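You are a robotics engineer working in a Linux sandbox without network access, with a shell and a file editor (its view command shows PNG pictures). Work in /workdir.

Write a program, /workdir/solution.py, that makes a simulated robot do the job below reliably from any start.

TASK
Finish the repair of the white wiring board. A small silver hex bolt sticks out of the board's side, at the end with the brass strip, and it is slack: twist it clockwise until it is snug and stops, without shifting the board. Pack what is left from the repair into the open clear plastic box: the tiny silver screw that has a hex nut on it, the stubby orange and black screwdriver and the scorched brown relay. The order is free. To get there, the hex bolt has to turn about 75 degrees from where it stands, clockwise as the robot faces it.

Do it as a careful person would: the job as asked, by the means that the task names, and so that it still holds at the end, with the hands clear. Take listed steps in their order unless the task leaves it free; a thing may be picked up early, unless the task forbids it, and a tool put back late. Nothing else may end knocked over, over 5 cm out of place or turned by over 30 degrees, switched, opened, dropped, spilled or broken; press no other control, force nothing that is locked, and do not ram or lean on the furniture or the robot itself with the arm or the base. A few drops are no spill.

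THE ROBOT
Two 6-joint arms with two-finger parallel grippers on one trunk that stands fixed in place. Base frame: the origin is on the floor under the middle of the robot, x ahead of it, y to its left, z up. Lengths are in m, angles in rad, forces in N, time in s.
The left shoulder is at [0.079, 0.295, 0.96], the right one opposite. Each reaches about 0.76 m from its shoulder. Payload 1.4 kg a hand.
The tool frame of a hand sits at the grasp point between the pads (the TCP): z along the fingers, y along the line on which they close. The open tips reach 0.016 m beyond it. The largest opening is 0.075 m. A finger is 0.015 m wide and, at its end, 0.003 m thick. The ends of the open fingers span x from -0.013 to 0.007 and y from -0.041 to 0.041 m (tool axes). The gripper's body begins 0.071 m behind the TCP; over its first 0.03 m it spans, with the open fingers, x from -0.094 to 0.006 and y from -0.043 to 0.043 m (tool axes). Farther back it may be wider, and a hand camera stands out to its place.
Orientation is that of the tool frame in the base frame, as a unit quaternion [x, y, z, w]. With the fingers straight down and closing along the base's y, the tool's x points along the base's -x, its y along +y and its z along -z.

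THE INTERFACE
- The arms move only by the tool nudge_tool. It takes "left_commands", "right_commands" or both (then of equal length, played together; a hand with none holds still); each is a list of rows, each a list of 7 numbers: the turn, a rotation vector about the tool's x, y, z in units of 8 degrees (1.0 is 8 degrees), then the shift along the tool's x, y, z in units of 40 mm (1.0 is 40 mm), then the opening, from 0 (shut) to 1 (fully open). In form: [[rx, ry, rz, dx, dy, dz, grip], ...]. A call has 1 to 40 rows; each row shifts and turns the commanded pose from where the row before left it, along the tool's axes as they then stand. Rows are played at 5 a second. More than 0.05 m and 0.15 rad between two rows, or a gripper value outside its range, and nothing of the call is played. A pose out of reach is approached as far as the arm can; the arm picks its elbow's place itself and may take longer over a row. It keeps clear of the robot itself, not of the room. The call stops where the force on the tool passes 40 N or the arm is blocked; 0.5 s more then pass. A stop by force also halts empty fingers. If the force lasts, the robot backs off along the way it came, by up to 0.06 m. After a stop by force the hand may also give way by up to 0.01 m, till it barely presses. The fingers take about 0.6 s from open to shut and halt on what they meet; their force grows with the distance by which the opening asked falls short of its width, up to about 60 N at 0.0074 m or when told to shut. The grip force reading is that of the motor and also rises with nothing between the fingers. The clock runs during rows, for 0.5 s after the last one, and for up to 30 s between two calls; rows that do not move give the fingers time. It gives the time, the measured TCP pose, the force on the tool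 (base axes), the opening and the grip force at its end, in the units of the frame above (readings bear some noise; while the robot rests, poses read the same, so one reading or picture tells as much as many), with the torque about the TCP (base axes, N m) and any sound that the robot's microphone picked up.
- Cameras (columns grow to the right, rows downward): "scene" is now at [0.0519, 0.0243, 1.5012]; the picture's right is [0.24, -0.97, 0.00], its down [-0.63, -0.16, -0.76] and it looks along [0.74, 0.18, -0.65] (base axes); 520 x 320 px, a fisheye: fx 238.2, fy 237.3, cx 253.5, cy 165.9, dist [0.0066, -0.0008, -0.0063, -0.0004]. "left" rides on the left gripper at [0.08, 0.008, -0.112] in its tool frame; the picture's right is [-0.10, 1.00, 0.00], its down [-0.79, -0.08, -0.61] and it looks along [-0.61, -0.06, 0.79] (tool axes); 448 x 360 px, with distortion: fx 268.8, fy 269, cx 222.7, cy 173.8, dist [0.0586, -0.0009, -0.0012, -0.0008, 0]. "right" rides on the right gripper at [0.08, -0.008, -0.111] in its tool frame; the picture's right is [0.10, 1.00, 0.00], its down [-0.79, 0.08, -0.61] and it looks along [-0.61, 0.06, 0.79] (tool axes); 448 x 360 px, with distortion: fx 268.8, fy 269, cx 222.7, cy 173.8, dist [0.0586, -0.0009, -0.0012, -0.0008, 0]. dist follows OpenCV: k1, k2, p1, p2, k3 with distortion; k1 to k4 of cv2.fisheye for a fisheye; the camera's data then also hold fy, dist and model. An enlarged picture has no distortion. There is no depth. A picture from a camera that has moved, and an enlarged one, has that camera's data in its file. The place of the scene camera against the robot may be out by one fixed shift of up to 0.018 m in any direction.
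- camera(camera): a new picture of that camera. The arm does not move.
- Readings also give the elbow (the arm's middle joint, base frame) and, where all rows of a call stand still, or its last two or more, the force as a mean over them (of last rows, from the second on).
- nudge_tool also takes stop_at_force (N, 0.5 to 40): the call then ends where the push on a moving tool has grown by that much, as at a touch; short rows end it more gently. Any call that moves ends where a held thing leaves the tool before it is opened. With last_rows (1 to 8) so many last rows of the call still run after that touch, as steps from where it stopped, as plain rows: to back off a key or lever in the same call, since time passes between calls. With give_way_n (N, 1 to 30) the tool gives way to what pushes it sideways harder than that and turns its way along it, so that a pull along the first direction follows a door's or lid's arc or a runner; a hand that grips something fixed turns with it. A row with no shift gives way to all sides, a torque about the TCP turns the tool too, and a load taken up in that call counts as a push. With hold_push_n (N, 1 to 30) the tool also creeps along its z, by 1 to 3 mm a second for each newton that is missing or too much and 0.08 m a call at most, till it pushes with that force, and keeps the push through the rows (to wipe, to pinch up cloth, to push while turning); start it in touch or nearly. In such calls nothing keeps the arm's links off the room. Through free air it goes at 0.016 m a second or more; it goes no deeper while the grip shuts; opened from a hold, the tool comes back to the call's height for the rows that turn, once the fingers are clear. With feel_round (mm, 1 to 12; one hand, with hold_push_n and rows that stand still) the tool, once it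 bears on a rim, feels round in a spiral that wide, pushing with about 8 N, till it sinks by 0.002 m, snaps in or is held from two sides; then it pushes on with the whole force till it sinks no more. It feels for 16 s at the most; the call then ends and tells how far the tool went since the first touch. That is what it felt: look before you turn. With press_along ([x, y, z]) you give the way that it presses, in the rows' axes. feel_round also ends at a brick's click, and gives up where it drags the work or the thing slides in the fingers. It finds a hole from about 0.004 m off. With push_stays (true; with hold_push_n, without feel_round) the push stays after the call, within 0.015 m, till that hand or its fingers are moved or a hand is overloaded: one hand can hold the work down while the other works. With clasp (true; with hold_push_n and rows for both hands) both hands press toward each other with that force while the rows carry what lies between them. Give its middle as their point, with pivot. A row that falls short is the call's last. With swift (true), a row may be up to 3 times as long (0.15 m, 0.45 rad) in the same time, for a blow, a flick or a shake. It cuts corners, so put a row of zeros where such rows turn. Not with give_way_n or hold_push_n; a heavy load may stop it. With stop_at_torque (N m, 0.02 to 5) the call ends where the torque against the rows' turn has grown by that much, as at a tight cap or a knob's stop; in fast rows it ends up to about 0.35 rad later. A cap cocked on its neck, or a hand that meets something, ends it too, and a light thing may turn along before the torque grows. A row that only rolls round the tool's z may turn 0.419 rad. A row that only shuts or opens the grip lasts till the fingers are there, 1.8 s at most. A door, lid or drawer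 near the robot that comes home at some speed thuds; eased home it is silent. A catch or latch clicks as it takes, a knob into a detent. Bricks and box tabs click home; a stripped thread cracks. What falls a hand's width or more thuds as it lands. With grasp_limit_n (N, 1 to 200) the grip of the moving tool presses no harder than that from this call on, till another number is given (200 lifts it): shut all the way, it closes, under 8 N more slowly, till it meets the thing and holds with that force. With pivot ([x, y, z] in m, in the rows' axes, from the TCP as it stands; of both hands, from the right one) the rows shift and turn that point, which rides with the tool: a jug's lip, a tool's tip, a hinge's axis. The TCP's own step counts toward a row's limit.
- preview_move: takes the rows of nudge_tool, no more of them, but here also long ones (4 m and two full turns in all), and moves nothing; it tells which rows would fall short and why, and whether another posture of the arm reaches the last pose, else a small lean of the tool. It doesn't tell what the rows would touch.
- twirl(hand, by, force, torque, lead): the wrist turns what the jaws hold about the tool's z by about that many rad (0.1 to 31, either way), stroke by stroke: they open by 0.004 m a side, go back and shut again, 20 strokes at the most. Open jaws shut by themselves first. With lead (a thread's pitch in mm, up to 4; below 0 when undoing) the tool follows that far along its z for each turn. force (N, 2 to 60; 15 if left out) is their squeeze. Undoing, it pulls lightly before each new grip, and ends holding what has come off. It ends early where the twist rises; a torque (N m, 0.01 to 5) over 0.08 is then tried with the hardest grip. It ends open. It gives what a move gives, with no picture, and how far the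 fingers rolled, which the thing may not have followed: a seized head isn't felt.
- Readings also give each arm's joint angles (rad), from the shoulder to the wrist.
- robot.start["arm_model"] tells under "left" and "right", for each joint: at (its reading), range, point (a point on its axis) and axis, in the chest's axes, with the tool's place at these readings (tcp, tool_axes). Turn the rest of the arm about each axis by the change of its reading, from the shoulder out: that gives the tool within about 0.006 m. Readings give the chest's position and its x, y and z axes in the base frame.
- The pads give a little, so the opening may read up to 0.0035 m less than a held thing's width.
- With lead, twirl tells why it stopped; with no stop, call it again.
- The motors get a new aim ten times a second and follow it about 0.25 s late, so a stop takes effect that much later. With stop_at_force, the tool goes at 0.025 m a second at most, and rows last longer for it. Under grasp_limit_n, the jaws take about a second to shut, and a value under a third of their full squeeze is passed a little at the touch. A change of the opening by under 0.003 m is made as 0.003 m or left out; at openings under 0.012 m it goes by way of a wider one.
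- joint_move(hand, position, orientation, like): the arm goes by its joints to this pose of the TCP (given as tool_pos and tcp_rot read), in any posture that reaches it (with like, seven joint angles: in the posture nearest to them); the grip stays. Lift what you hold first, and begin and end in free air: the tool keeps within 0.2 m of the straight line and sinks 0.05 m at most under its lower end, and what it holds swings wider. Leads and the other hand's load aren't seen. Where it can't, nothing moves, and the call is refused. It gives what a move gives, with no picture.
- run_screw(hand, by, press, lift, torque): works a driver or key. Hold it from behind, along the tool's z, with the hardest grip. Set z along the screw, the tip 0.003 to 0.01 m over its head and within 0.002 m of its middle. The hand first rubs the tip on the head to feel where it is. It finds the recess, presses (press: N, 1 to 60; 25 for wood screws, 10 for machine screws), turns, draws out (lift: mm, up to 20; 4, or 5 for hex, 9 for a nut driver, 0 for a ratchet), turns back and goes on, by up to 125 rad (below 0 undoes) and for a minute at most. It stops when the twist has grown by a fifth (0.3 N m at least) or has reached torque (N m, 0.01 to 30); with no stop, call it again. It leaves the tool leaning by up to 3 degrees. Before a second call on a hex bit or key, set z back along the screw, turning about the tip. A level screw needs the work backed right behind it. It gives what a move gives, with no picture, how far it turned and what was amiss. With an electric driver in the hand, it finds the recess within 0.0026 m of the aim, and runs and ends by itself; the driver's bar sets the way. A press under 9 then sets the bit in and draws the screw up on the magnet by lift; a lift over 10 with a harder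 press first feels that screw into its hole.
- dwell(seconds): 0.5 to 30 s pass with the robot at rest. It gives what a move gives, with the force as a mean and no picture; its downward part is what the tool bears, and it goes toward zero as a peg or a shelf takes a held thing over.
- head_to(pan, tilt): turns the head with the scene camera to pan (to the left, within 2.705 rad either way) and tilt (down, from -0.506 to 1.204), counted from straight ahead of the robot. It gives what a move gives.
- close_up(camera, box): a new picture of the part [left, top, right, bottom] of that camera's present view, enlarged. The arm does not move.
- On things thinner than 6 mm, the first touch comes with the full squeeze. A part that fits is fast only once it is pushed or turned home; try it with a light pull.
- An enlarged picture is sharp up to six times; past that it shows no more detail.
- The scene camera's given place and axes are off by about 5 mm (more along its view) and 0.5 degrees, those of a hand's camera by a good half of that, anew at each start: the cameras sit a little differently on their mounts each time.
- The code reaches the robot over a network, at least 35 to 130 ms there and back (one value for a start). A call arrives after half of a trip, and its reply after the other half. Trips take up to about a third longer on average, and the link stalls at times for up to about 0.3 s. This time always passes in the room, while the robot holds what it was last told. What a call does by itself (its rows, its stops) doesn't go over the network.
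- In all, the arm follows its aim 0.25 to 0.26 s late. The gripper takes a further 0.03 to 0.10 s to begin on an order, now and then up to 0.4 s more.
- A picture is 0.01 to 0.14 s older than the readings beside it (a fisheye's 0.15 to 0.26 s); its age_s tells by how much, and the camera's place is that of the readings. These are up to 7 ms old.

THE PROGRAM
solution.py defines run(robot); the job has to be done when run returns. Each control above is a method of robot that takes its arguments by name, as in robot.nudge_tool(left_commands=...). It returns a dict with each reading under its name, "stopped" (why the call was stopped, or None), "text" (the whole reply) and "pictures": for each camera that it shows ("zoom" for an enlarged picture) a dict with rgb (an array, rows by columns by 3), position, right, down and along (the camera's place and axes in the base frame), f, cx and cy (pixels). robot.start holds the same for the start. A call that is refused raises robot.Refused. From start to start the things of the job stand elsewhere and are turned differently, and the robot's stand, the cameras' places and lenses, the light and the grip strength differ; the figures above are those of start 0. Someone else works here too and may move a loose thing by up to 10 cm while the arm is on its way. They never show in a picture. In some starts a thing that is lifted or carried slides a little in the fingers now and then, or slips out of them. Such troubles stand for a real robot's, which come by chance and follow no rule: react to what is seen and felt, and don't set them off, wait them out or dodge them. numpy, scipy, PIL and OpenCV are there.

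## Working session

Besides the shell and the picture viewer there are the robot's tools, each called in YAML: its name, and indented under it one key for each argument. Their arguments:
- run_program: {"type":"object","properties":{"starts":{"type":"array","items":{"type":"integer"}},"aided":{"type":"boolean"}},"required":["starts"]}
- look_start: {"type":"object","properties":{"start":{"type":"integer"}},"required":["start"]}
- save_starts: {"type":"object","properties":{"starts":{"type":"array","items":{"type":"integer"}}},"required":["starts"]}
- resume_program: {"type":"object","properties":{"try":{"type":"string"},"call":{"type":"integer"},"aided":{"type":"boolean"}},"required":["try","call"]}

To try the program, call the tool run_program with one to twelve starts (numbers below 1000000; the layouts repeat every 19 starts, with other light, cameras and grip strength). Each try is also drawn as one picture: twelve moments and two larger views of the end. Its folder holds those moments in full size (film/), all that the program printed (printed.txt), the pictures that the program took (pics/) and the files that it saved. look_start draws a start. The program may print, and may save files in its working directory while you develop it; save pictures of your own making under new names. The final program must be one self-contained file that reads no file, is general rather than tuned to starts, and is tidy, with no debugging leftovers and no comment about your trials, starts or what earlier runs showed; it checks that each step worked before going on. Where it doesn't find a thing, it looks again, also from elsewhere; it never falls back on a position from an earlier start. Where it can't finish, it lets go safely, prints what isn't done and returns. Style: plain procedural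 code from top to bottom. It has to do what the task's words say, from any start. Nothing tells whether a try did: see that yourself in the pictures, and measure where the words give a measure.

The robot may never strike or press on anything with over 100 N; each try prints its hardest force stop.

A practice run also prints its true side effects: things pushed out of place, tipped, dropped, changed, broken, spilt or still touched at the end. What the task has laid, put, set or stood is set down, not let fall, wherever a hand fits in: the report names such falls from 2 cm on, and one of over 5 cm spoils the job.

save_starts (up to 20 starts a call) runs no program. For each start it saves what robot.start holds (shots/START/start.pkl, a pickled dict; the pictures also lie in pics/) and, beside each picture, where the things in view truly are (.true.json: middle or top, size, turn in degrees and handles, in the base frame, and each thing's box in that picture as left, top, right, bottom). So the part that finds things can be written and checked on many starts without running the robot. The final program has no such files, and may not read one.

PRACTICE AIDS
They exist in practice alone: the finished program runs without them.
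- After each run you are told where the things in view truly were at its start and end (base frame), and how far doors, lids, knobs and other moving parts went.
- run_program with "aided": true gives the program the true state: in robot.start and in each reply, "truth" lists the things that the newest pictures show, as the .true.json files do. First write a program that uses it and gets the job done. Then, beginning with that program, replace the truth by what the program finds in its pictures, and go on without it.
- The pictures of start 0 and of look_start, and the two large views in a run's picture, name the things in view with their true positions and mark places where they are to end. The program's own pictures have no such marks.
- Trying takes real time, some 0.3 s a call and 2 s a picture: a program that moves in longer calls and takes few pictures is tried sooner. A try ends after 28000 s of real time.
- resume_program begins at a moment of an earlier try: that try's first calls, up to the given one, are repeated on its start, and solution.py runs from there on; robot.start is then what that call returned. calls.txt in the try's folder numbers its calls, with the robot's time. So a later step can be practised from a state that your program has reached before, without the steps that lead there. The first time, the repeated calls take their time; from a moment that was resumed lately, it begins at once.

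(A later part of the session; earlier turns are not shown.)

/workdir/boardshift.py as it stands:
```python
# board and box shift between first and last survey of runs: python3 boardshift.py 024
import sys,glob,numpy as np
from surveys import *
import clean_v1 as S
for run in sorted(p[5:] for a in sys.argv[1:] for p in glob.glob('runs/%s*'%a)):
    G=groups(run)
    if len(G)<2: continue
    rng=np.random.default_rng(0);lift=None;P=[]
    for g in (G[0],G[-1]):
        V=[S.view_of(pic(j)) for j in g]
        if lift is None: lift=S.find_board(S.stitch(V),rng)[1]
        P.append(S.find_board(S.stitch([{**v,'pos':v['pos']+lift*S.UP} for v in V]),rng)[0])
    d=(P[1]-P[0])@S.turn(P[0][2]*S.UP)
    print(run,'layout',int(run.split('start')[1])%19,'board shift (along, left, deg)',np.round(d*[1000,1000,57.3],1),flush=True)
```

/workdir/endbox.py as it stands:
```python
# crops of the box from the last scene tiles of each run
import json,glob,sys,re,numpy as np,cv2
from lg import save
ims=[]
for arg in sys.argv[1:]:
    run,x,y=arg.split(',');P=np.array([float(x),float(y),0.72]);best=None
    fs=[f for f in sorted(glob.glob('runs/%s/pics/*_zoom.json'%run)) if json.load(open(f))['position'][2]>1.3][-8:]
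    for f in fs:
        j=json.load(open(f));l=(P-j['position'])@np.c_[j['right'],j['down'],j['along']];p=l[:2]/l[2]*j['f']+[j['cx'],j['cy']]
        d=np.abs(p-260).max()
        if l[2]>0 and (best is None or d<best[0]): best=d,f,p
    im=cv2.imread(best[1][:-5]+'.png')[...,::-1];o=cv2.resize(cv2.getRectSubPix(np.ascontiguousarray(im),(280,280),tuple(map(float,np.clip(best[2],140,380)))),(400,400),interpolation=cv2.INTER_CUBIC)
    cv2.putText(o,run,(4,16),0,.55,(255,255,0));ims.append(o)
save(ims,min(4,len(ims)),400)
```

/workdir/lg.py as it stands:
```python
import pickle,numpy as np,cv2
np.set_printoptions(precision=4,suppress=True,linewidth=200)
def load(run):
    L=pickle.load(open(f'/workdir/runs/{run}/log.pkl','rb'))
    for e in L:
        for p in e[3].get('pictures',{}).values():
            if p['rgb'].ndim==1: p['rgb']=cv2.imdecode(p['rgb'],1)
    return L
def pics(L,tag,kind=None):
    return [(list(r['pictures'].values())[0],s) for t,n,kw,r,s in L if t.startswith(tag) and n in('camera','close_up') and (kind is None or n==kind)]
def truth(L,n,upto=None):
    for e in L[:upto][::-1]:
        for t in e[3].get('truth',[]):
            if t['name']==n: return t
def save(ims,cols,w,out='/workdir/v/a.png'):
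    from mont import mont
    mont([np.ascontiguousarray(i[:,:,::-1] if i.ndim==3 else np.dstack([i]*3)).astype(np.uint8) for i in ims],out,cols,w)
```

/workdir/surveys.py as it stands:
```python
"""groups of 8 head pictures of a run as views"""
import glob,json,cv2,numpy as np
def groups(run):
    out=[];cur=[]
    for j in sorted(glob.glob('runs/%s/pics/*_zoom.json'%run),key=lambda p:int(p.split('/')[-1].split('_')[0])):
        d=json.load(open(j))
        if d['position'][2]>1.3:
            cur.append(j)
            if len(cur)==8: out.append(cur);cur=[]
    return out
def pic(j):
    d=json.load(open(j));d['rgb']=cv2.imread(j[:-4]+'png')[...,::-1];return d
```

View /workdir/v/a.png

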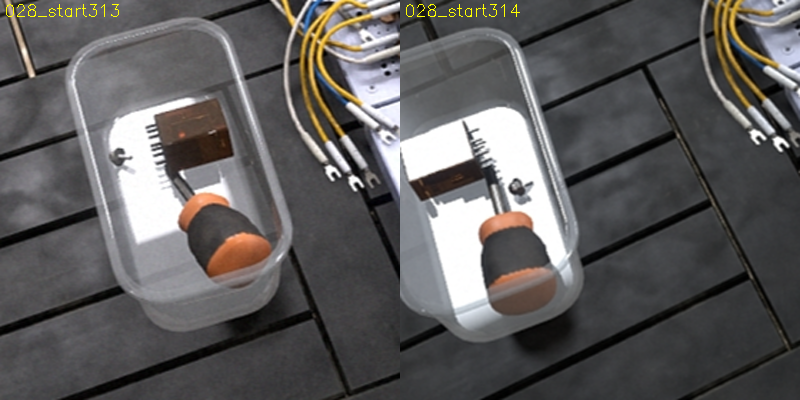

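run_program:
  starts: [316,317,318,319,320,321,322,323]

```text
start 316: the program ran to its end; ended at 498 s after 247 calls; force stops 0; side effects: none; picture: runs/029_start316/film.png
truly, at the start (base frame, m): hex bolt middle [0.318, -0.166, 0.714], turned to 75.0 degrees (shut 0.0, open 1800.0); spare screw with nut middle [0.44, 0.239, 0.712], turned 149.0 degrees; lidded parts box middle [0.536, 0.018, 0.735], turned -93.0 degrees; stubby screwdriver middle [0.533, 0.21, 0.721], turned -102.0 degrees; scorched relay middle [0.645, 0.188, 0.716], turned 74.0 degrees; plug-in relay middle [0.385, -0.213, 0.767], turned -175.0 degrees; plug-in relay middle [0.409, -0.21, 0.767], turned -175.0 degrees; lid middle [0.386, 0.44, 0.723], turned 95.0 degrees; plug-in relay middle [0.432, -0.208, 0.767], turned -175.0 degrees; ninth front relay base middle [0.385, -0.212, 0.739], slid to 0.0 (shut 0.0, open 0.0); eighth front relay base middle [0.409, -0.21, 0.739], slid to 0.0 (shut 0.0, open 0.0); yellow wire length middle [0.385, -0.254, 0.744], turned to -0.0 degrees (shut 0.0, open 110.0); seventh front relay base middle [0.432, -0.208, 0.739], slid to 0.0 (shut 0.0, open 0.0); yellow wire length middle [0.381, -0.282, 0.757], turned to 0.0 degrees (shut 0.0, open 110.0); black wire length middle [0.408, -0.252, 0.744], turned to -0.1 degrees (shut 0.0, open 110.0); black wire length middle [0.417, -0.251, 0.744], turned to -0.0 degrees (shut 0.0, open 110.0)
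truly, at the end (base frame, m): spare screw with nut middle [0.536, 0.026, 0.714], turned 170.0 degrees; lidded parts box middle [0.536, 0.018, 0.735], turned -93.0 degrees; stubby screwdriver middle [0.55, -0.003, 0.725], turned 68.0 degrees; scorched relay middle [0.536, 0.054, 0.72], turned 145.0 degrees
truly, parts that move: hex bolt turns from 0 (shut) to 1800 (open) degrees: 75 at the start, -0 to 75 on the way, -0 at the end; ninth front relay base slides from 0 (shut) to 0 (open) mm: 0 at the start, 0 to 0 on the way, 0 at the end; eighth front relay base slides from 0 (shut) to 0 (open) mm: 0 at the start, 0 to 0 on the way, 0 at the end; yellow wire length turns from 0 (shut) to 110 (open) degrees: -0 at the start, -1.2 to -0 on the way, -1.2 at the end; seventh front relay base slides from 0 (shut) to 0 (open) mm: 0 at the start, 0 to 0 on the way, 0 at the end; yellow wire length turns from 0 (shut) to 110 (open) degrees: 0 at the start, 0 to 0 on the way, 0 at the end; black wire length turns from 0 (shut) to 110 (open) degrees: -0.1 at the start, -0.3 to -0.1 on the way, -0.3 at the end; black wire length turns from 0 (shut) to 110 (open) degrees: -0 at the start, -0.1 to -0 on the way, -0.1 at the end
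The bolt is snug and the three things are in the box.

start 317: the program ran to its end; ended at 480 s after 239 calls; force stops 0; side effects: none; picture: runs/029_start317/film.png
truly, at the start (base frame, m): hex bolt middle [0.339, 0.098, 0.714], turned to 75.0 degrees (shut 0.0, open 1800.0); spare screw with nut middle [0.212, 0.466, 0.712], turned 27.0 degrees; lidded parts box middle [0.351, 0.392, 0.735], turned 38.0 degrees; stubby screwdriver middle [0.267, 0.55, 0.721], turned -36.0 degrees; scorched relay middle [0.381, 0.578, 0.716], turned 112.0 degrees; plug-in relay middle [0.421, 0.102, 0.767], turned -137.0 degrees; plug-in relay middle [0.438, 0.118, 0.767], turned -137.0 degrees; ninth front relay base middle [0.421, 0.103, 0.739], slid to 0.0 (shut 0.0, open 0.0); plug-in relay middle [0.455, 0.134, 0.767], turned -137.0 degrees; yellow wire length middle [0.461, 0.045, 0.757], turned to 0.0 degrees (shut 0.0, open 110.0); yellow wire length middle [0.447, 0.069, 0.744], turned to -0.0 degrees (shut 0.0, open 110.0); eighth front relay base middle [0.438, 0.118, 0.739], slid to 0.0 (shut 0.0, open 0.0); black wire length middle [0.464, 0.085, 0.744], turned to -0.1 degrees (shut 0.0, open 110.0); black wire length middle [0.478, 0.06, 0.753], turned to -0.0 degrees (shut 0.0, open 110.0); yellow wire length middle [0.491, 0.027, 0.767], turned to 0.0 degrees (shut 0.0, open 110.0); black wire length middle [0.47, 0.091, 0.744], turned to -0.0 degrees (shut 0.0, open 110.0)
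truly, at the end (base frame, m): hex bolt middle [0.34, 0.098, 0.714], turned to -0.0 degrees (shut 0.0, open 1800.0); spare screw with nut middle [0.381, 0.42, 0.713], turned 68.0 degrees; lidded parts box middle [0.351, 0.392, 0.735], turned 38.0 degrees; stubby screwdriver middle [0.338, 0.377, 0.725], turned 36.0 degrees; scorched relay middle [0.351, 0.406, 0.728], turned -54.0 degrees; lid middle [0.022, 0.618, 0.723], turned 133.0 degrees; tester dial middle [0.202, 0.793, 0.757], turned to 0.0 degrees (shut 0.0, open 80.0); plug-in relay middle [0.132, 0.859, 0.718], turned 93.0 degrees; tester relay base middle [0.262, 0.778, 0.76], slid to 0.0 (shut 0.0, open 0.0); right brass pad middle [0.297, 0.692, 0.749], slid to 0.0 (shut 0.0, open 0.0)
truly, parts that move: hex bolt turns from 0 (shut) to 1800 (open) degrees: 75 at the start, -0 to 75 on the way, -0 at the end; ninth front relay base slides from 0 (shut) to 0 (open) mm: 0 at the start, 0 to 0 on the way, 0 at the end; yellow wire length turns from 0 (shut) to 110 (open) degrees: 0 at the start, 0 to 0 on the way, 0 at the end; yellow wire length turns from 0 (shut) to 110 (open) degrees: -0 at the start, -1.2 to -0 on the way, -1.2 at the end; eighth front relay base slides from 0 (shut) to 0 (open) mm: 0 at the start, 0 to 0 on the way, 0 at the end; black wire length turns from 0 (shut) to 110 (open) degrees: -0.1 at the start, -0.3 to -0.1 on the way, -0.3 at the end; black wire length turns from 0 (shut) to 110 (open) degrees: -0 at the start, -0.1 to -0 on the way, -0.1 at the end; yellow wire length turns from 0 (shut) to 110 (open) degrees: 0 at the start, 0 to 0 on the way, 0 at the end
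Trying again, as the screwdriver does not show where it was
The bolt is snug and the three things are in the box.

start 318: the program ran to its end; ended at 501 s after 261 calls; force stops 0; side effects: none; picture: runs/029_start318/film.png
truly, at the start (base frame, m): hex bolt middle [0.328, 0.18, 0.714], turned to 75.0 degrees (shut 0.0, open 1800.0); lidded parts box middle [0.325, 0.43, 0.735], turned 133.0 degrees; stubby screwdriver middle [0.222, 0.627, 0.721], turned -13.0 degrees; scorched relay middle [0.298, 0.66, 0.716], turned 121.0 degrees; plug-in relay middle [0.423, 0.214, 0.767], turned -128.0 degrees; plug-in relay middle [0.409, 0.196, 0.767], turned -128.0 degrees; plug-in relay middle [0.437, 0.233, 0.767], turned -128.0 degrees; blue wire length middle [0.438, 0.357, 0.725], turned to 0.0 degrees (shut 0.0, open 110.0); half-connected wire middle [0.448, 0.38, 0.732], turned -128.0 degrees; yellow wire length middle [0.442, 0.35, 0.725], turned to 0.0 degrees (shut 0.0, open 110.0); yellow wire length middle [0.456, 0.145, 0.757], turned to 0.0 degrees (shut 0.0, open 110.0); yellow wire length middle [0.418, 0.361, 0.707], turned to -0.0 degrees (shut 0.0, open 110.0); white wire length middle [0.417, 0.375, 0.707], turned to -0.0 degrees (shut 0.0, open 110.0); half-connected wire middle [0.44, 0.384, 0.723], turned -128.0 degrees; yellow wire length middle [0.424, 0.354, 0.709], turned to -0.0 degrees (shut 0.0, open 110.0); plug-in relay middle [0.489, 0.298, 0.767], turned -128.0 degrees
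truly, at the end (base frame, m): hex bolt middle [0.328, 0.18, 0.714], turned to -0.0 degrees (shut 0.0, open 1800.0); lidded parts box middle [0.325, 0.43, 0.735], turned 133.0 degrees; stubby screwdriver middle [0.313, 0.444, 0.725], turned -45.0 degrees; scorched relay middle [0.334, 0.407, 0.725], turned -81.0 degrees; lid middle [-0.063, 0.647, 0.723], turned 142.0 degrees; cross-head screwdriver middle [-0.133, 0.868, 0.719], turned 142.0 degrees; tester dial middle [0.089, 0.846, 0.757], turned to 0.0 degrees (shut 0.0, open 80.0); tester relay base middle [0.151, 0.841, 0.76], slid to 0.0 (shut 0.0, open 0.0); relay tester middle [0.161, 0.834, 0.726], turned 142.0 degrees; nine volt battery middle [0.134, 0.9, 0.773], turned 142.0 degrees; battery holder middle [0.134, 0.9, 0.753], slid to 0.0 (shut 0.0, open 0.0)
truly, parts that move: hex bolt turns from 0 (shut) to 1800 (open) degrees: 75 at the start, -0 to 75 on the way, -0 at the end; blue wire length turns from 0 (shut) to 110 (open) degrees: 0 at the start, 0 to 0 on the way, 0 at the end; yellow wire length turns from 0 (shut) to 110 (open) degrees: 0 at the start, 0 to 0 on the way, 0 at the end; yellow wire length turns from 0 (shut) to 110 (open) degrees: 0 at the start, 0 to 0 on the way, 0 at the end; yellow wire length turns from 0 (shut) to 110 (open) degrees: -0 at the start, -0 to -0 on the way, -0 at the end; white wire length turns from 0 (shut) to 110 (open) degrees: -0 at the start, -0 to -0 on the way, -0 at the end; yellow wire length turns from 0 (shut) to 110 (open) degrees: -0 at the start, -0 to -0 on the way, -0 at the end; yellow wire length turns from 0 (shut) to 110 (open) degrees: 0 at the start, 0 to 0.1 on the way, 0.1 at the end
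Trying again, as the left hand was stopped: stopped in row 8 (left hand): the held thing left the tool; the commanded pose is now the measured one
The bolt is snug and the three things are in the box.

start 319: the program ran to its end; ended at 510 s after 268 calls; force stops 0; side effects: none; picture: runs/029_start319/film.png
truly, at the start (base frame, m): hex bolt middle [0.327, 0.113, 0.714], turned to 75.0 degrees (shut 0.0, open 1800.0); lidded parts box middle [0.345, 0.427, 0.735], turned -124.0 degrees; scorched relay middle [0.316, 0.595, 0.716], turned 119.0 degrees; plug-in relay middle [0.408, 0.127, 0.767], turned -130.0 degrees; plug-in relay middle [0.423, 0.144, 0.767], turned -130.0 degrees; ninth front relay base middle [0.408, 0.127, 0.739], slid to 0.0 (shut 0.0, open 0.0); yellow wire length middle [0.454, 0.074, 0.757], turned to 0.0 degrees (shut 0.0, open 110.0); yellow wire length middle [0.437, 0.097, 0.744], turned to -0.0 degrees (shut 0.0, open 110.0); plug-in relay middle [0.439, 0.162, 0.767], turned -130.0 degrees; eighth front relay base middle [0.423, 0.145, 0.739], slid to 0.0 (shut 0.0, open 0.0); yellow wire length middle [0.486, 0.06, 0.767], turned to 0.0 degrees (shut 0.0, open 110.0); black wire length middle [0.452, 0.114, 0.744], turned to -0.1 degrees (shut 0.0, open 110.0); black wire length middle [0.469, 0.091, 0.753], turned to -0.0 degrees (shut 0.0, open 110.0); black wire length middle [0.451, 0.096, 0.734], turned to 0.0 degrees (shut 0.0, open 110.0); black wire length middle [0.458, 0.121, 0.744], turned to -0.0 degrees (shut 0.0, open 110.0); board wire middle [0.49, 0.08, 0.761], turned -130.0 degrees
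truly, at the end (base frame, m): hex bolt middle [0.327, 0.114, 0.714], turned to -0.0 degrees (shut 0.0, open 1800.0); lidded parts box middle [0.344, 0.426, 0.735], turned -124.0 degrees; stubby screwdriver middle [0.349, 0.44, 0.725], turned -134.0 degrees; scorched relay middle [0.321, 0.398, 0.724], turned 53.0 degrees; lid middle [-0.045, 0.595, 0.723], turned 140.0 degrees; cross-head screwdriver middle [-0.108, 0.819, 0.719], turned 140.0 degrees; tester dial middle [0.114, 0.789, 0.757], turned to 0.0 degrees (shut 0.0, open 80.0); tester relay base middle [0.176, 0.781, 0.76], slid to 0.0 (shut 0.0, open 0.0); nine volt battery middle [0.161, 0.841, 0.773], turned 140.0 degrees; relay tester middle [0.185, 0.773, 0.726], turned 140.0 degrees; battery holder middle [0.161, 0.841, 0.753], slid to 0.0 (shut 0.0, open 0.0); spares tray middle [0.025, 0.909, 0.717], turned 140.0 degrees; plug-in relay middle [0.09, 0.905, 0.718], turned 99.0 degrees
truly, parts that move: hex bolt turns from 0 (shut) to 1800 (open) degrees: 75 at the start, -0 to 75 on the way, -0 at the end; ninth front relay base slides from 0 (shut) to 0 (open) mm: 0 at the start, 0 to 0 on the way, 0 at the end; yellow wire length turns from 0 (shut) to 110 (open) degrees: 0 at the start, 0 to 0 on the way, 0 at the end; yellow wire length turns from 0 (shut) to 110 (open) degrees: -0 at the start, -1.2 to -0 on the way, -1.2 at the end; eighth front relay base slides from 0 (shut) to 0 (open) mm: 0 at the start, 0 to 0 on the way, 0 at the end; yellow wire length turns from 0 (shut) to 110 (open) degrees: 0 at the start, 0 to 0 on the way, 0 at the end; black wire length turns from 0 (shut) to 110 (open) degrees: -0.1 at the start, -0.3 to -0.1 on the way, -0.3 at the end; black wire length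 turns from 0 (shut) to 110 (open) degrees: -0 at the start, -0.1 to -0 on the way, -0.1 at the end
Trying again, as the fingers have no firm hold of the screw
The bolt is snug and the three things are in the box.

start 320: the program ran to its end; ended at 502 s after 245 calls; force stops 0; side effects: none; picture: runs/029_start320/film.png
truly, at the start (base frame, m): hex bolt middle [0.639, -0.236, 0.714], turned to 75.0 degrees (shut 0.0, open 1800.0); spare screw with nut middle [0.497, 0.158, 0.712], turned -174.0 degrees; lidded parts box middle [0.657, 0.04, 0.735], turned 33.0 degrees; stubby screwdriver middle [0.64, 0.191, 0.721], turned -139.0 degrees; scorched relay middle [0.703, 0.241, 0.716], turned 110.0 degrees; lid middle [0.346, 0.298, 0.723], turned 131.0 degrees; cross-head screwdriver middle [0.32, 0.529, 0.719], turned 131.0 degrees; tester dial middle [0.534, 0.464, 0.757], turned to 0.0 degrees (shut 0.0, open 80.0); tester relay base middle [0.594, 0.447, 0.76], slid to 0.0 (shut 0.0, open 0.0); plug-in relay middle [0.468, 0.534, 0.718], turned 90.0 degrees; relay tester middle [0.602, 0.438, 0.726], turned 131.0 degrees; nine volt battery middle [0.589, 0.508, 0.773], turned 131.0 degrees; battery holder middle [0.589, 0.508, 0.753], slid to 0.0 (shut 0.0, open 0.0)
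truly, at the end (base frame, m): hex bolt middle [0.639, -0.236, 0.714], turned to -0.0 degrees (shut 0.0, open 1800.0); spare screw with nut middle [0.616, 0.036, 0.714], turned -73.0 degrees; lidded parts box middle [0.656, 0.044, 0.735], turned 33.0 degrees; stubby screwdriver middle [0.673, 0.06, 0.725], turned -179.0 degrees; scorched relay middle [0.64, 0.025, 0.72], turned -163.0 degrees; top drawer middle [0.039, 0.851, 0.729], slid to 0.0 (shut 0.0, open 0.304)
truly, parts that move: hex bolt turns from 0 (shut) to 1800 (open) degrees: 75 at the start, -0 to 75 on the way, -0 at the end; tester dial turns from 0 (shut) to 80 (open) degrees: 0 at the start, 0 to 0 on the way, 0 at the end; tester relay base slides from 0 (shut) to 0 (open) mm: 0 at the start, 0 to 0 on the way, 0 at the end; battery holder slides from 0 (shut) to 0 (open) mm: 0 at the start, 0 to 0 on the way, 0 at the end; top drawer slides from 0 (shut) to 304 (open) mm: 0 at the start, 0 to 0 on the way, 0 at the end; yellow wire length turns from 0 (shut) to 110 (open) degrees: 0 at the start, 0 to 0 on the way, 0 at the end; ninth front relay base slides from 0 (shut) to 0 (open) mm: 0 at the start, 0 to 0 on the way, 0 at the end; blue wire length turns from 0 (shut) to 110 (open) degrees: 0 at the start, 0 to 0 on the way, 0 at the end
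The bolt is snug and the three things are in the box.

start 321: the program ran to its end; ended at 452 s after 235 calls; force stops 0; side effects: none; picture: runs/029_start321/film.png
truly, at the start (base frame, m): hex bolt middle [0.376, 0.093, 0.714], turned to 75.0 degrees (shut 0.0, open 1800.0); spare screw with nut middle [0.282, 0.425, 0.712], turned -160.0 degrees; lidded parts box middle [0.413, 0.35, 0.735], turned 8.0 degrees; stubby screwdriver middle [0.31, 0.523, 0.721], turned -1.0 degrees; scorched relay middle [0.394, 0.574, 0.716], turned 115.0 degrees; half-connected wire middle [0.507, 0.285, 0.723], turned -134.0 degrees; white wire length middle [0.505, 0.304, 0.711], turned to 0.0 degrees (shut 0.0, open 110.0); yellow wire length middle [0.502, 0.289, 0.715], turned to 0.0 degrees (shut 0.0, open 110.0); half-connected wire middle [0.528, 0.3, 0.731], turned -134.0 degrees; half-connected wire middle [0.521, 0.292, 0.729], turned -134.0 degrees; yellow wire length middle [0.537, 0.288, 0.742], turned to 0.0 degrees (shut 0.0, open 110.0); half-connected wire middle [0.535, 0.314, 0.725], turned -134.0 degrees; yellow wire length middle [0.541, 0.296, 0.74], turned to 0.0 degrees (shut 0.0, open 110.0); white wire length middle [0.531, 0.29, 0.731], turned to -0.0 degrees (shut 0.0, open 110.0); board wire middle [0.553, 0.328, 0.724], turned -134.0 degrees; blue wire length middle [0.557, 0.305, 0.737], turned to -0.0 degrees (shut 0.0, open 110.0)
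truly, at the end (base frame, m): hex bolt middle [0.376, 0.093, 0.714], turned to -0.0 degrees (shut 0.0, open 1800.0); spare screw with nut middle [0.474, 0.354, 0.714], turned -7.0 degrees; lidded parts box middle [0.411, 0.35, 0.735], turned 8.0 degrees; stubby screwdriver middle [0.391, 0.345, 0.725], turned 13.0 degrees; scorched relay middle [0.423, 0.343, 0.728], turned 115.0 degrees; lid middle [0.033, 0.597, 0.723], turned 136.0 degrees; tester dial middle [0.205, 0.78, 0.757], turned to 0.0 degrees (shut 0.0, open 80.0); plug-in relay middle [0.132, 0.843, 0.718], turned 96.0 degrees
truly, parts that move: hex bolt turns from 0 (shut) to 1800 (open) degrees: 75 at the start, -0 to 75 on the way, -0 at the end; white wire length turns from 0 (shut) to 110 (open) degrees: 0 at the start, 0 to 0 on the way, 0 at the end; yellow wire length turns from 0 (shut) to 110 (open) degrees: 0 at the start, 0 to 0 on the way, 0 at the end; yellow wire length turns from 0 (shut) to 110 (open) degrees: 0 at the start, 0 to 0 on the way, 0 at the end; yellow wire length turns from 0 (shut) to 110 (open) degrees: 0 at the start, 0 to 0 on the way, 0 at the end; white wire length turns from 0 (shut) to 110 (open) degrees: -0 at the start, -0 to -0 on the way, -0 at the end; blue wire length turns from 0 (shut) to 110 (open) degrees: -0 at the start, -0 to -0 on the way, 0 at the end; white wire length turns from 0 (shut) to 110 (open) degrees: -0 at the start, -0 to -0 on the way, -0 at the end
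The bolt is snug and the three things are in the box.

start 322: the program ran to its end; ended at 470 s after 231 calls; force stops 0; side effects: none; picture: runs/029_start322/film.png
truly, at the start (base frame, m): hex bolt middle [0.575, -0.215, 0.714], turned to 75.0 degrees (shut 0.0, open 1800.0); spare screw with nut middle [0.403, 0.16, 0.712], turned -69.0 degrees; lidded parts box middle [0.552, 0.1, 0.735], turned -137.0 degrees; stubby screwdriver middle [0.463, 0.282, 0.721], turned 124.0 degrees; scorched relay middle [0.603, 0.266, 0.716], turned 114.0 degrees; lid middle [0.243, 0.296, 0.723], turned 135.0 degrees; left brass pad middle [0.484, 0.41, 0.749], slid to 0.0 (shut 0.0, open 0.0); tester dial middle [0.418, 0.476, 0.757], turned to 0.0 degrees (shut 0.0, open 80.0); tester relay base middle [0.479, 0.463, 0.76], slid to 0.0 (shut 0.0, open 0.0); test button middle [0.515, 0.436, 0.752], slid to -0.0 (shut 0.0, open 0.003); relay tester middle [0.487, 0.455, 0.726], turned 135.0 degrees; cross-head screwdriver middle [0.199, 0.524, 0.719], turned 135.0 degrees; nine volt battery middle [0.469, 0.524, 0.773], turned 135.0 degrees; battery holder middle [0.469, 0.524, 0.753], slid to 0.0 (shut 0.0, open 0.0); plug-in relay middle [0.347, 0.541, 0.718], turned 94.0 degrees; plug-in relay middle [0.372, 0.569, 0.718], turned 95.0 degrees
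truly, at the end (base frame, m): hex bolt middle [0.575, -0.214, 0.714], turned to -0.0 degrees (shut 0.0, open 1800.0); spare screw with nut middle [0.51, 0.059, 0.713], turned -14.0 degrees; lidded parts box middle [0.548, 0.1, 0.735], turned -140.0 degrees; stubby screwdriver middle [0.569, 0.101, 0.725], turned -120.0 degrees; scorched relay middle [0.529, 0.085, 0.72], turned 177.0 degrees; top drawer middle [-0.105, 0.824, 0.729], slid to 0.0 (shut 0.0, open 0.304); cross-head screwdriver middle [0.199, 0.524, 0.719], turned 135.0 degrees; scrap tray middle [0.229, 0.699, 0.719], turned 135.0 degrees; nine volt battery middle [0.278, 0.623, 0.715], turned 139.0 degrees
truly, parts that move: hex bolt turns from 0 (shut) to 1800 (open) degrees: 75 at the start, -0 to 75 on the way, -0 at the end; left brass pad slides from 0 (shut) to 0 (open) mm: 0 at the start, 0 to 0 on the way, 0 at the end; tester dial turns from 0 (shut) to 80 (open) degrees: 0 at the start, 0 to 0 on the way, 0 at the end; tester relay base slides from 0 (shut) to 0 (open) mm: 0 at the start, 0 to 0 on the way, 0 at the end; test button slides from 0 (shut) to 3 (open) mm: -0 at the start, -0 to -0 on the way, -0 at the end; battery holder slides from 0 (shut) to 0 (open) mm: 0 at the start, 0 to 0 on the way, 0 at the end; top drawer slides from 0 (shut) to 304 (open) mm: 0 at the start, 0 to 0 on the way, 0 at the end; yellow wire length turns from 0 (shut) to 110 (open) degrees: 0 at the start, 0 to 0 on the way, 0 at the end
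The bolt is snug and the three things are in the box.

start 323: the program ran to its end; ended at 462 s after 236 calls; force stops 0; side effects: none; picture: runs/029_start323/film.png
truly, at the start (base frame, m): hex bolt middle [0.332, -0.153, 0.714], turned to 75.0 degrees (shut 0.0, open 1800.0); spare screw with nut middle [0.503, 0.115, 0.712], turned 46.0 degrees; lidded parts box middle [0.538, -0.013, 0.735], turned -157.0 degrees; stubby screwdriver middle [0.598, 0.194, 0.721], turned -131.0 degrees; scorched relay middle [0.697, 0.161, 0.716], turned 68.0 degrees; plug-in relay middle [0.394, -0.207, 0.767], turned 179.0 degrees; plug-in relay middle [0.417, -0.208, 0.767], turned 179.0 degrees; plug-in relay middle [0.441, -0.208, 0.767], turned 179.0 degrees; ninth front relay base middle [0.394, -0.207, 0.739], slid to 0.0 (shut 0.0, open 0.0); eighth front relay base middle [0.417, -0.207, 0.739], slid to 0.0 (shut 0.0, open 0.0); yellow wire length middle [0.389, -0.249, 0.744], turned to -0.0 degrees (shut 0.0, open 110.0); yellow wire length middle [0.382, -0.276, 0.757], turned to 0.0 degrees (shut 0.0, open 110.0); seventh front relay base middle [0.441, -0.208, 0.739], slid to 0.0 (shut 0.0, open 0.0); black wire length middle [0.412, -0.249, 0.744], turned to -0.1 degrees (shut 0.0, open 110.0); black wire length middle [0.421, -0.249, 0.744], turned to -0.0 degrees (shut 0.0, open 110.0); black wire length middle [0.405, -0.277, 0.753], turned to -0.0 degrees (shut 0.0, open 110.0)
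truly, at the end (base frame, m): spare screw with nut middle [0.487, -0.028, 0.714], turned -68.0 degrees; lidded parts box middle [0.526, -0.008, 0.735], turned -162.0 degrees; stubby screwdriver middle [0.55, -0.007, 0.725], turned -147.0 degrees; scorched relay middle [0.494, -0.005, 0.72], turned -149.0 degrees
truly, parts that move: hex bolt turns from 0 (shut) to 1800 (open) degrees: 75 at the start, -0 to 75 on the way, -0 at the end; ninth front relay base slides from 0 (shut) to 0 (open) mm: 0 at the start, 0 to 0 on the way, 0 at the end; eighth front relay base slides from 0 (shut) to 0 (open) mm: 0 at the start, 0 to 0 on the way, 0 at the end; yellow wire length turns from 0 (shut) to 110 (open) degrees: -0 at the start, -1.1 to -0 on the way, -1.1 at the end; yellow wire length turns from 0 (shut) to 110 (open) degrees: 0 at the start, 0 to 0 on the way, 0 at the end; seventh front relay base slides from 0 (shut) to 0 (open) mm: 0 at the start, 0 to 0 on the way, 0 at the end; black wire length turns from 0 (shut) to 110 (open) degrees: -0.1 at the start, -0.3 to -0.1 on the way, -0.3 at the end; black wire length turns from 0 (shut) to 110 (open) degrees: -0 at the start, -0.1 to -0 on the way, -0.1 at the end
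The bolt is snug and the three things are in the box.
```

```bash
cd /workdir; python3 boardshift.py 029; python3 endbox.py 029_start318,0.325,0.43 029_start319,0.344,0.426 029_start323,0.526,-0.008 029_start321,0.411,0.35
```

```text
029_start316 layout 12 board shift (along, left, deg) [-0.5 -0.3  0.1]
029_start317 layout 13 board shift (along, left, deg) [-0.2 -0.6  0.1]
029_start318 layout 14 board shift (along, left, deg) [ 0.1  1.1 -0.2]
029_start319 layout 15 board shift (along, left, deg) [ 0.1  0.3 -0. ]
029_start320 layout 16 board shift (along, left, deg) [ 0.1  0.2 -0. ]
029_start321 layout 17 board shift (along, left, deg) [ 0.1  0.  -0. ]
029_start322 layout 18 board shift (along, left, deg) [-0. -0. -0.]
029_start323 layout 0 board shift (along, left, deg) [-0.5 -0.3  0. ]
```

View /workdir/v/a.png

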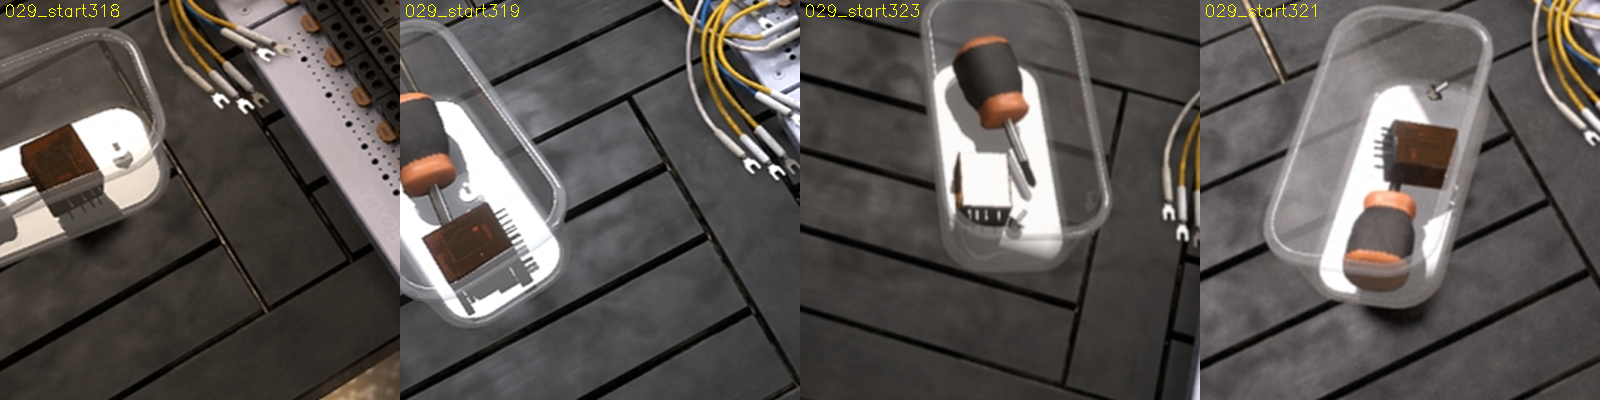

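```bash
cd /workdir && cat > t60.py <<'E'
import json,glob,sys,numpy as np,cv2
from lg import save
run,x,y=sys.argv[1].split(',');P=np.array([float(x),float(y),0.712]);ims=[]
fs=[f for f in sorted(glob.glob('runs/%s/pics/*_zoom.json'%run)) if json.load(open(f))['position'][2]>1.3]
for f in fs:
    j=json.load(open(f));l=(P-j['position'])@np.c_[j['right'],j['down'],j['along']];p=l[:2]/l[2]*j['f']+[j['cx'],j['cy']]
    if l[2]>0 and np.abs(p-260).max()<250:
        im=cv2.imread(f[:-5]+'.png')[...,::-1];o=cv2.resize(cv2.getRectSubPix(np.ascontiguousarray(im),(130,130),tuple(map(float,p))),(400,400),interpolation=cv2.INTER_CUBIC)
        cv2.putText(o,f.split('/')[-1],(4,16),0,.55,(255,255,0));ims.append(o)
save(ims[-4:],4,400)
E
python3 t60.py 029_start319,0.344,0.415
```

```text
(no output)
```

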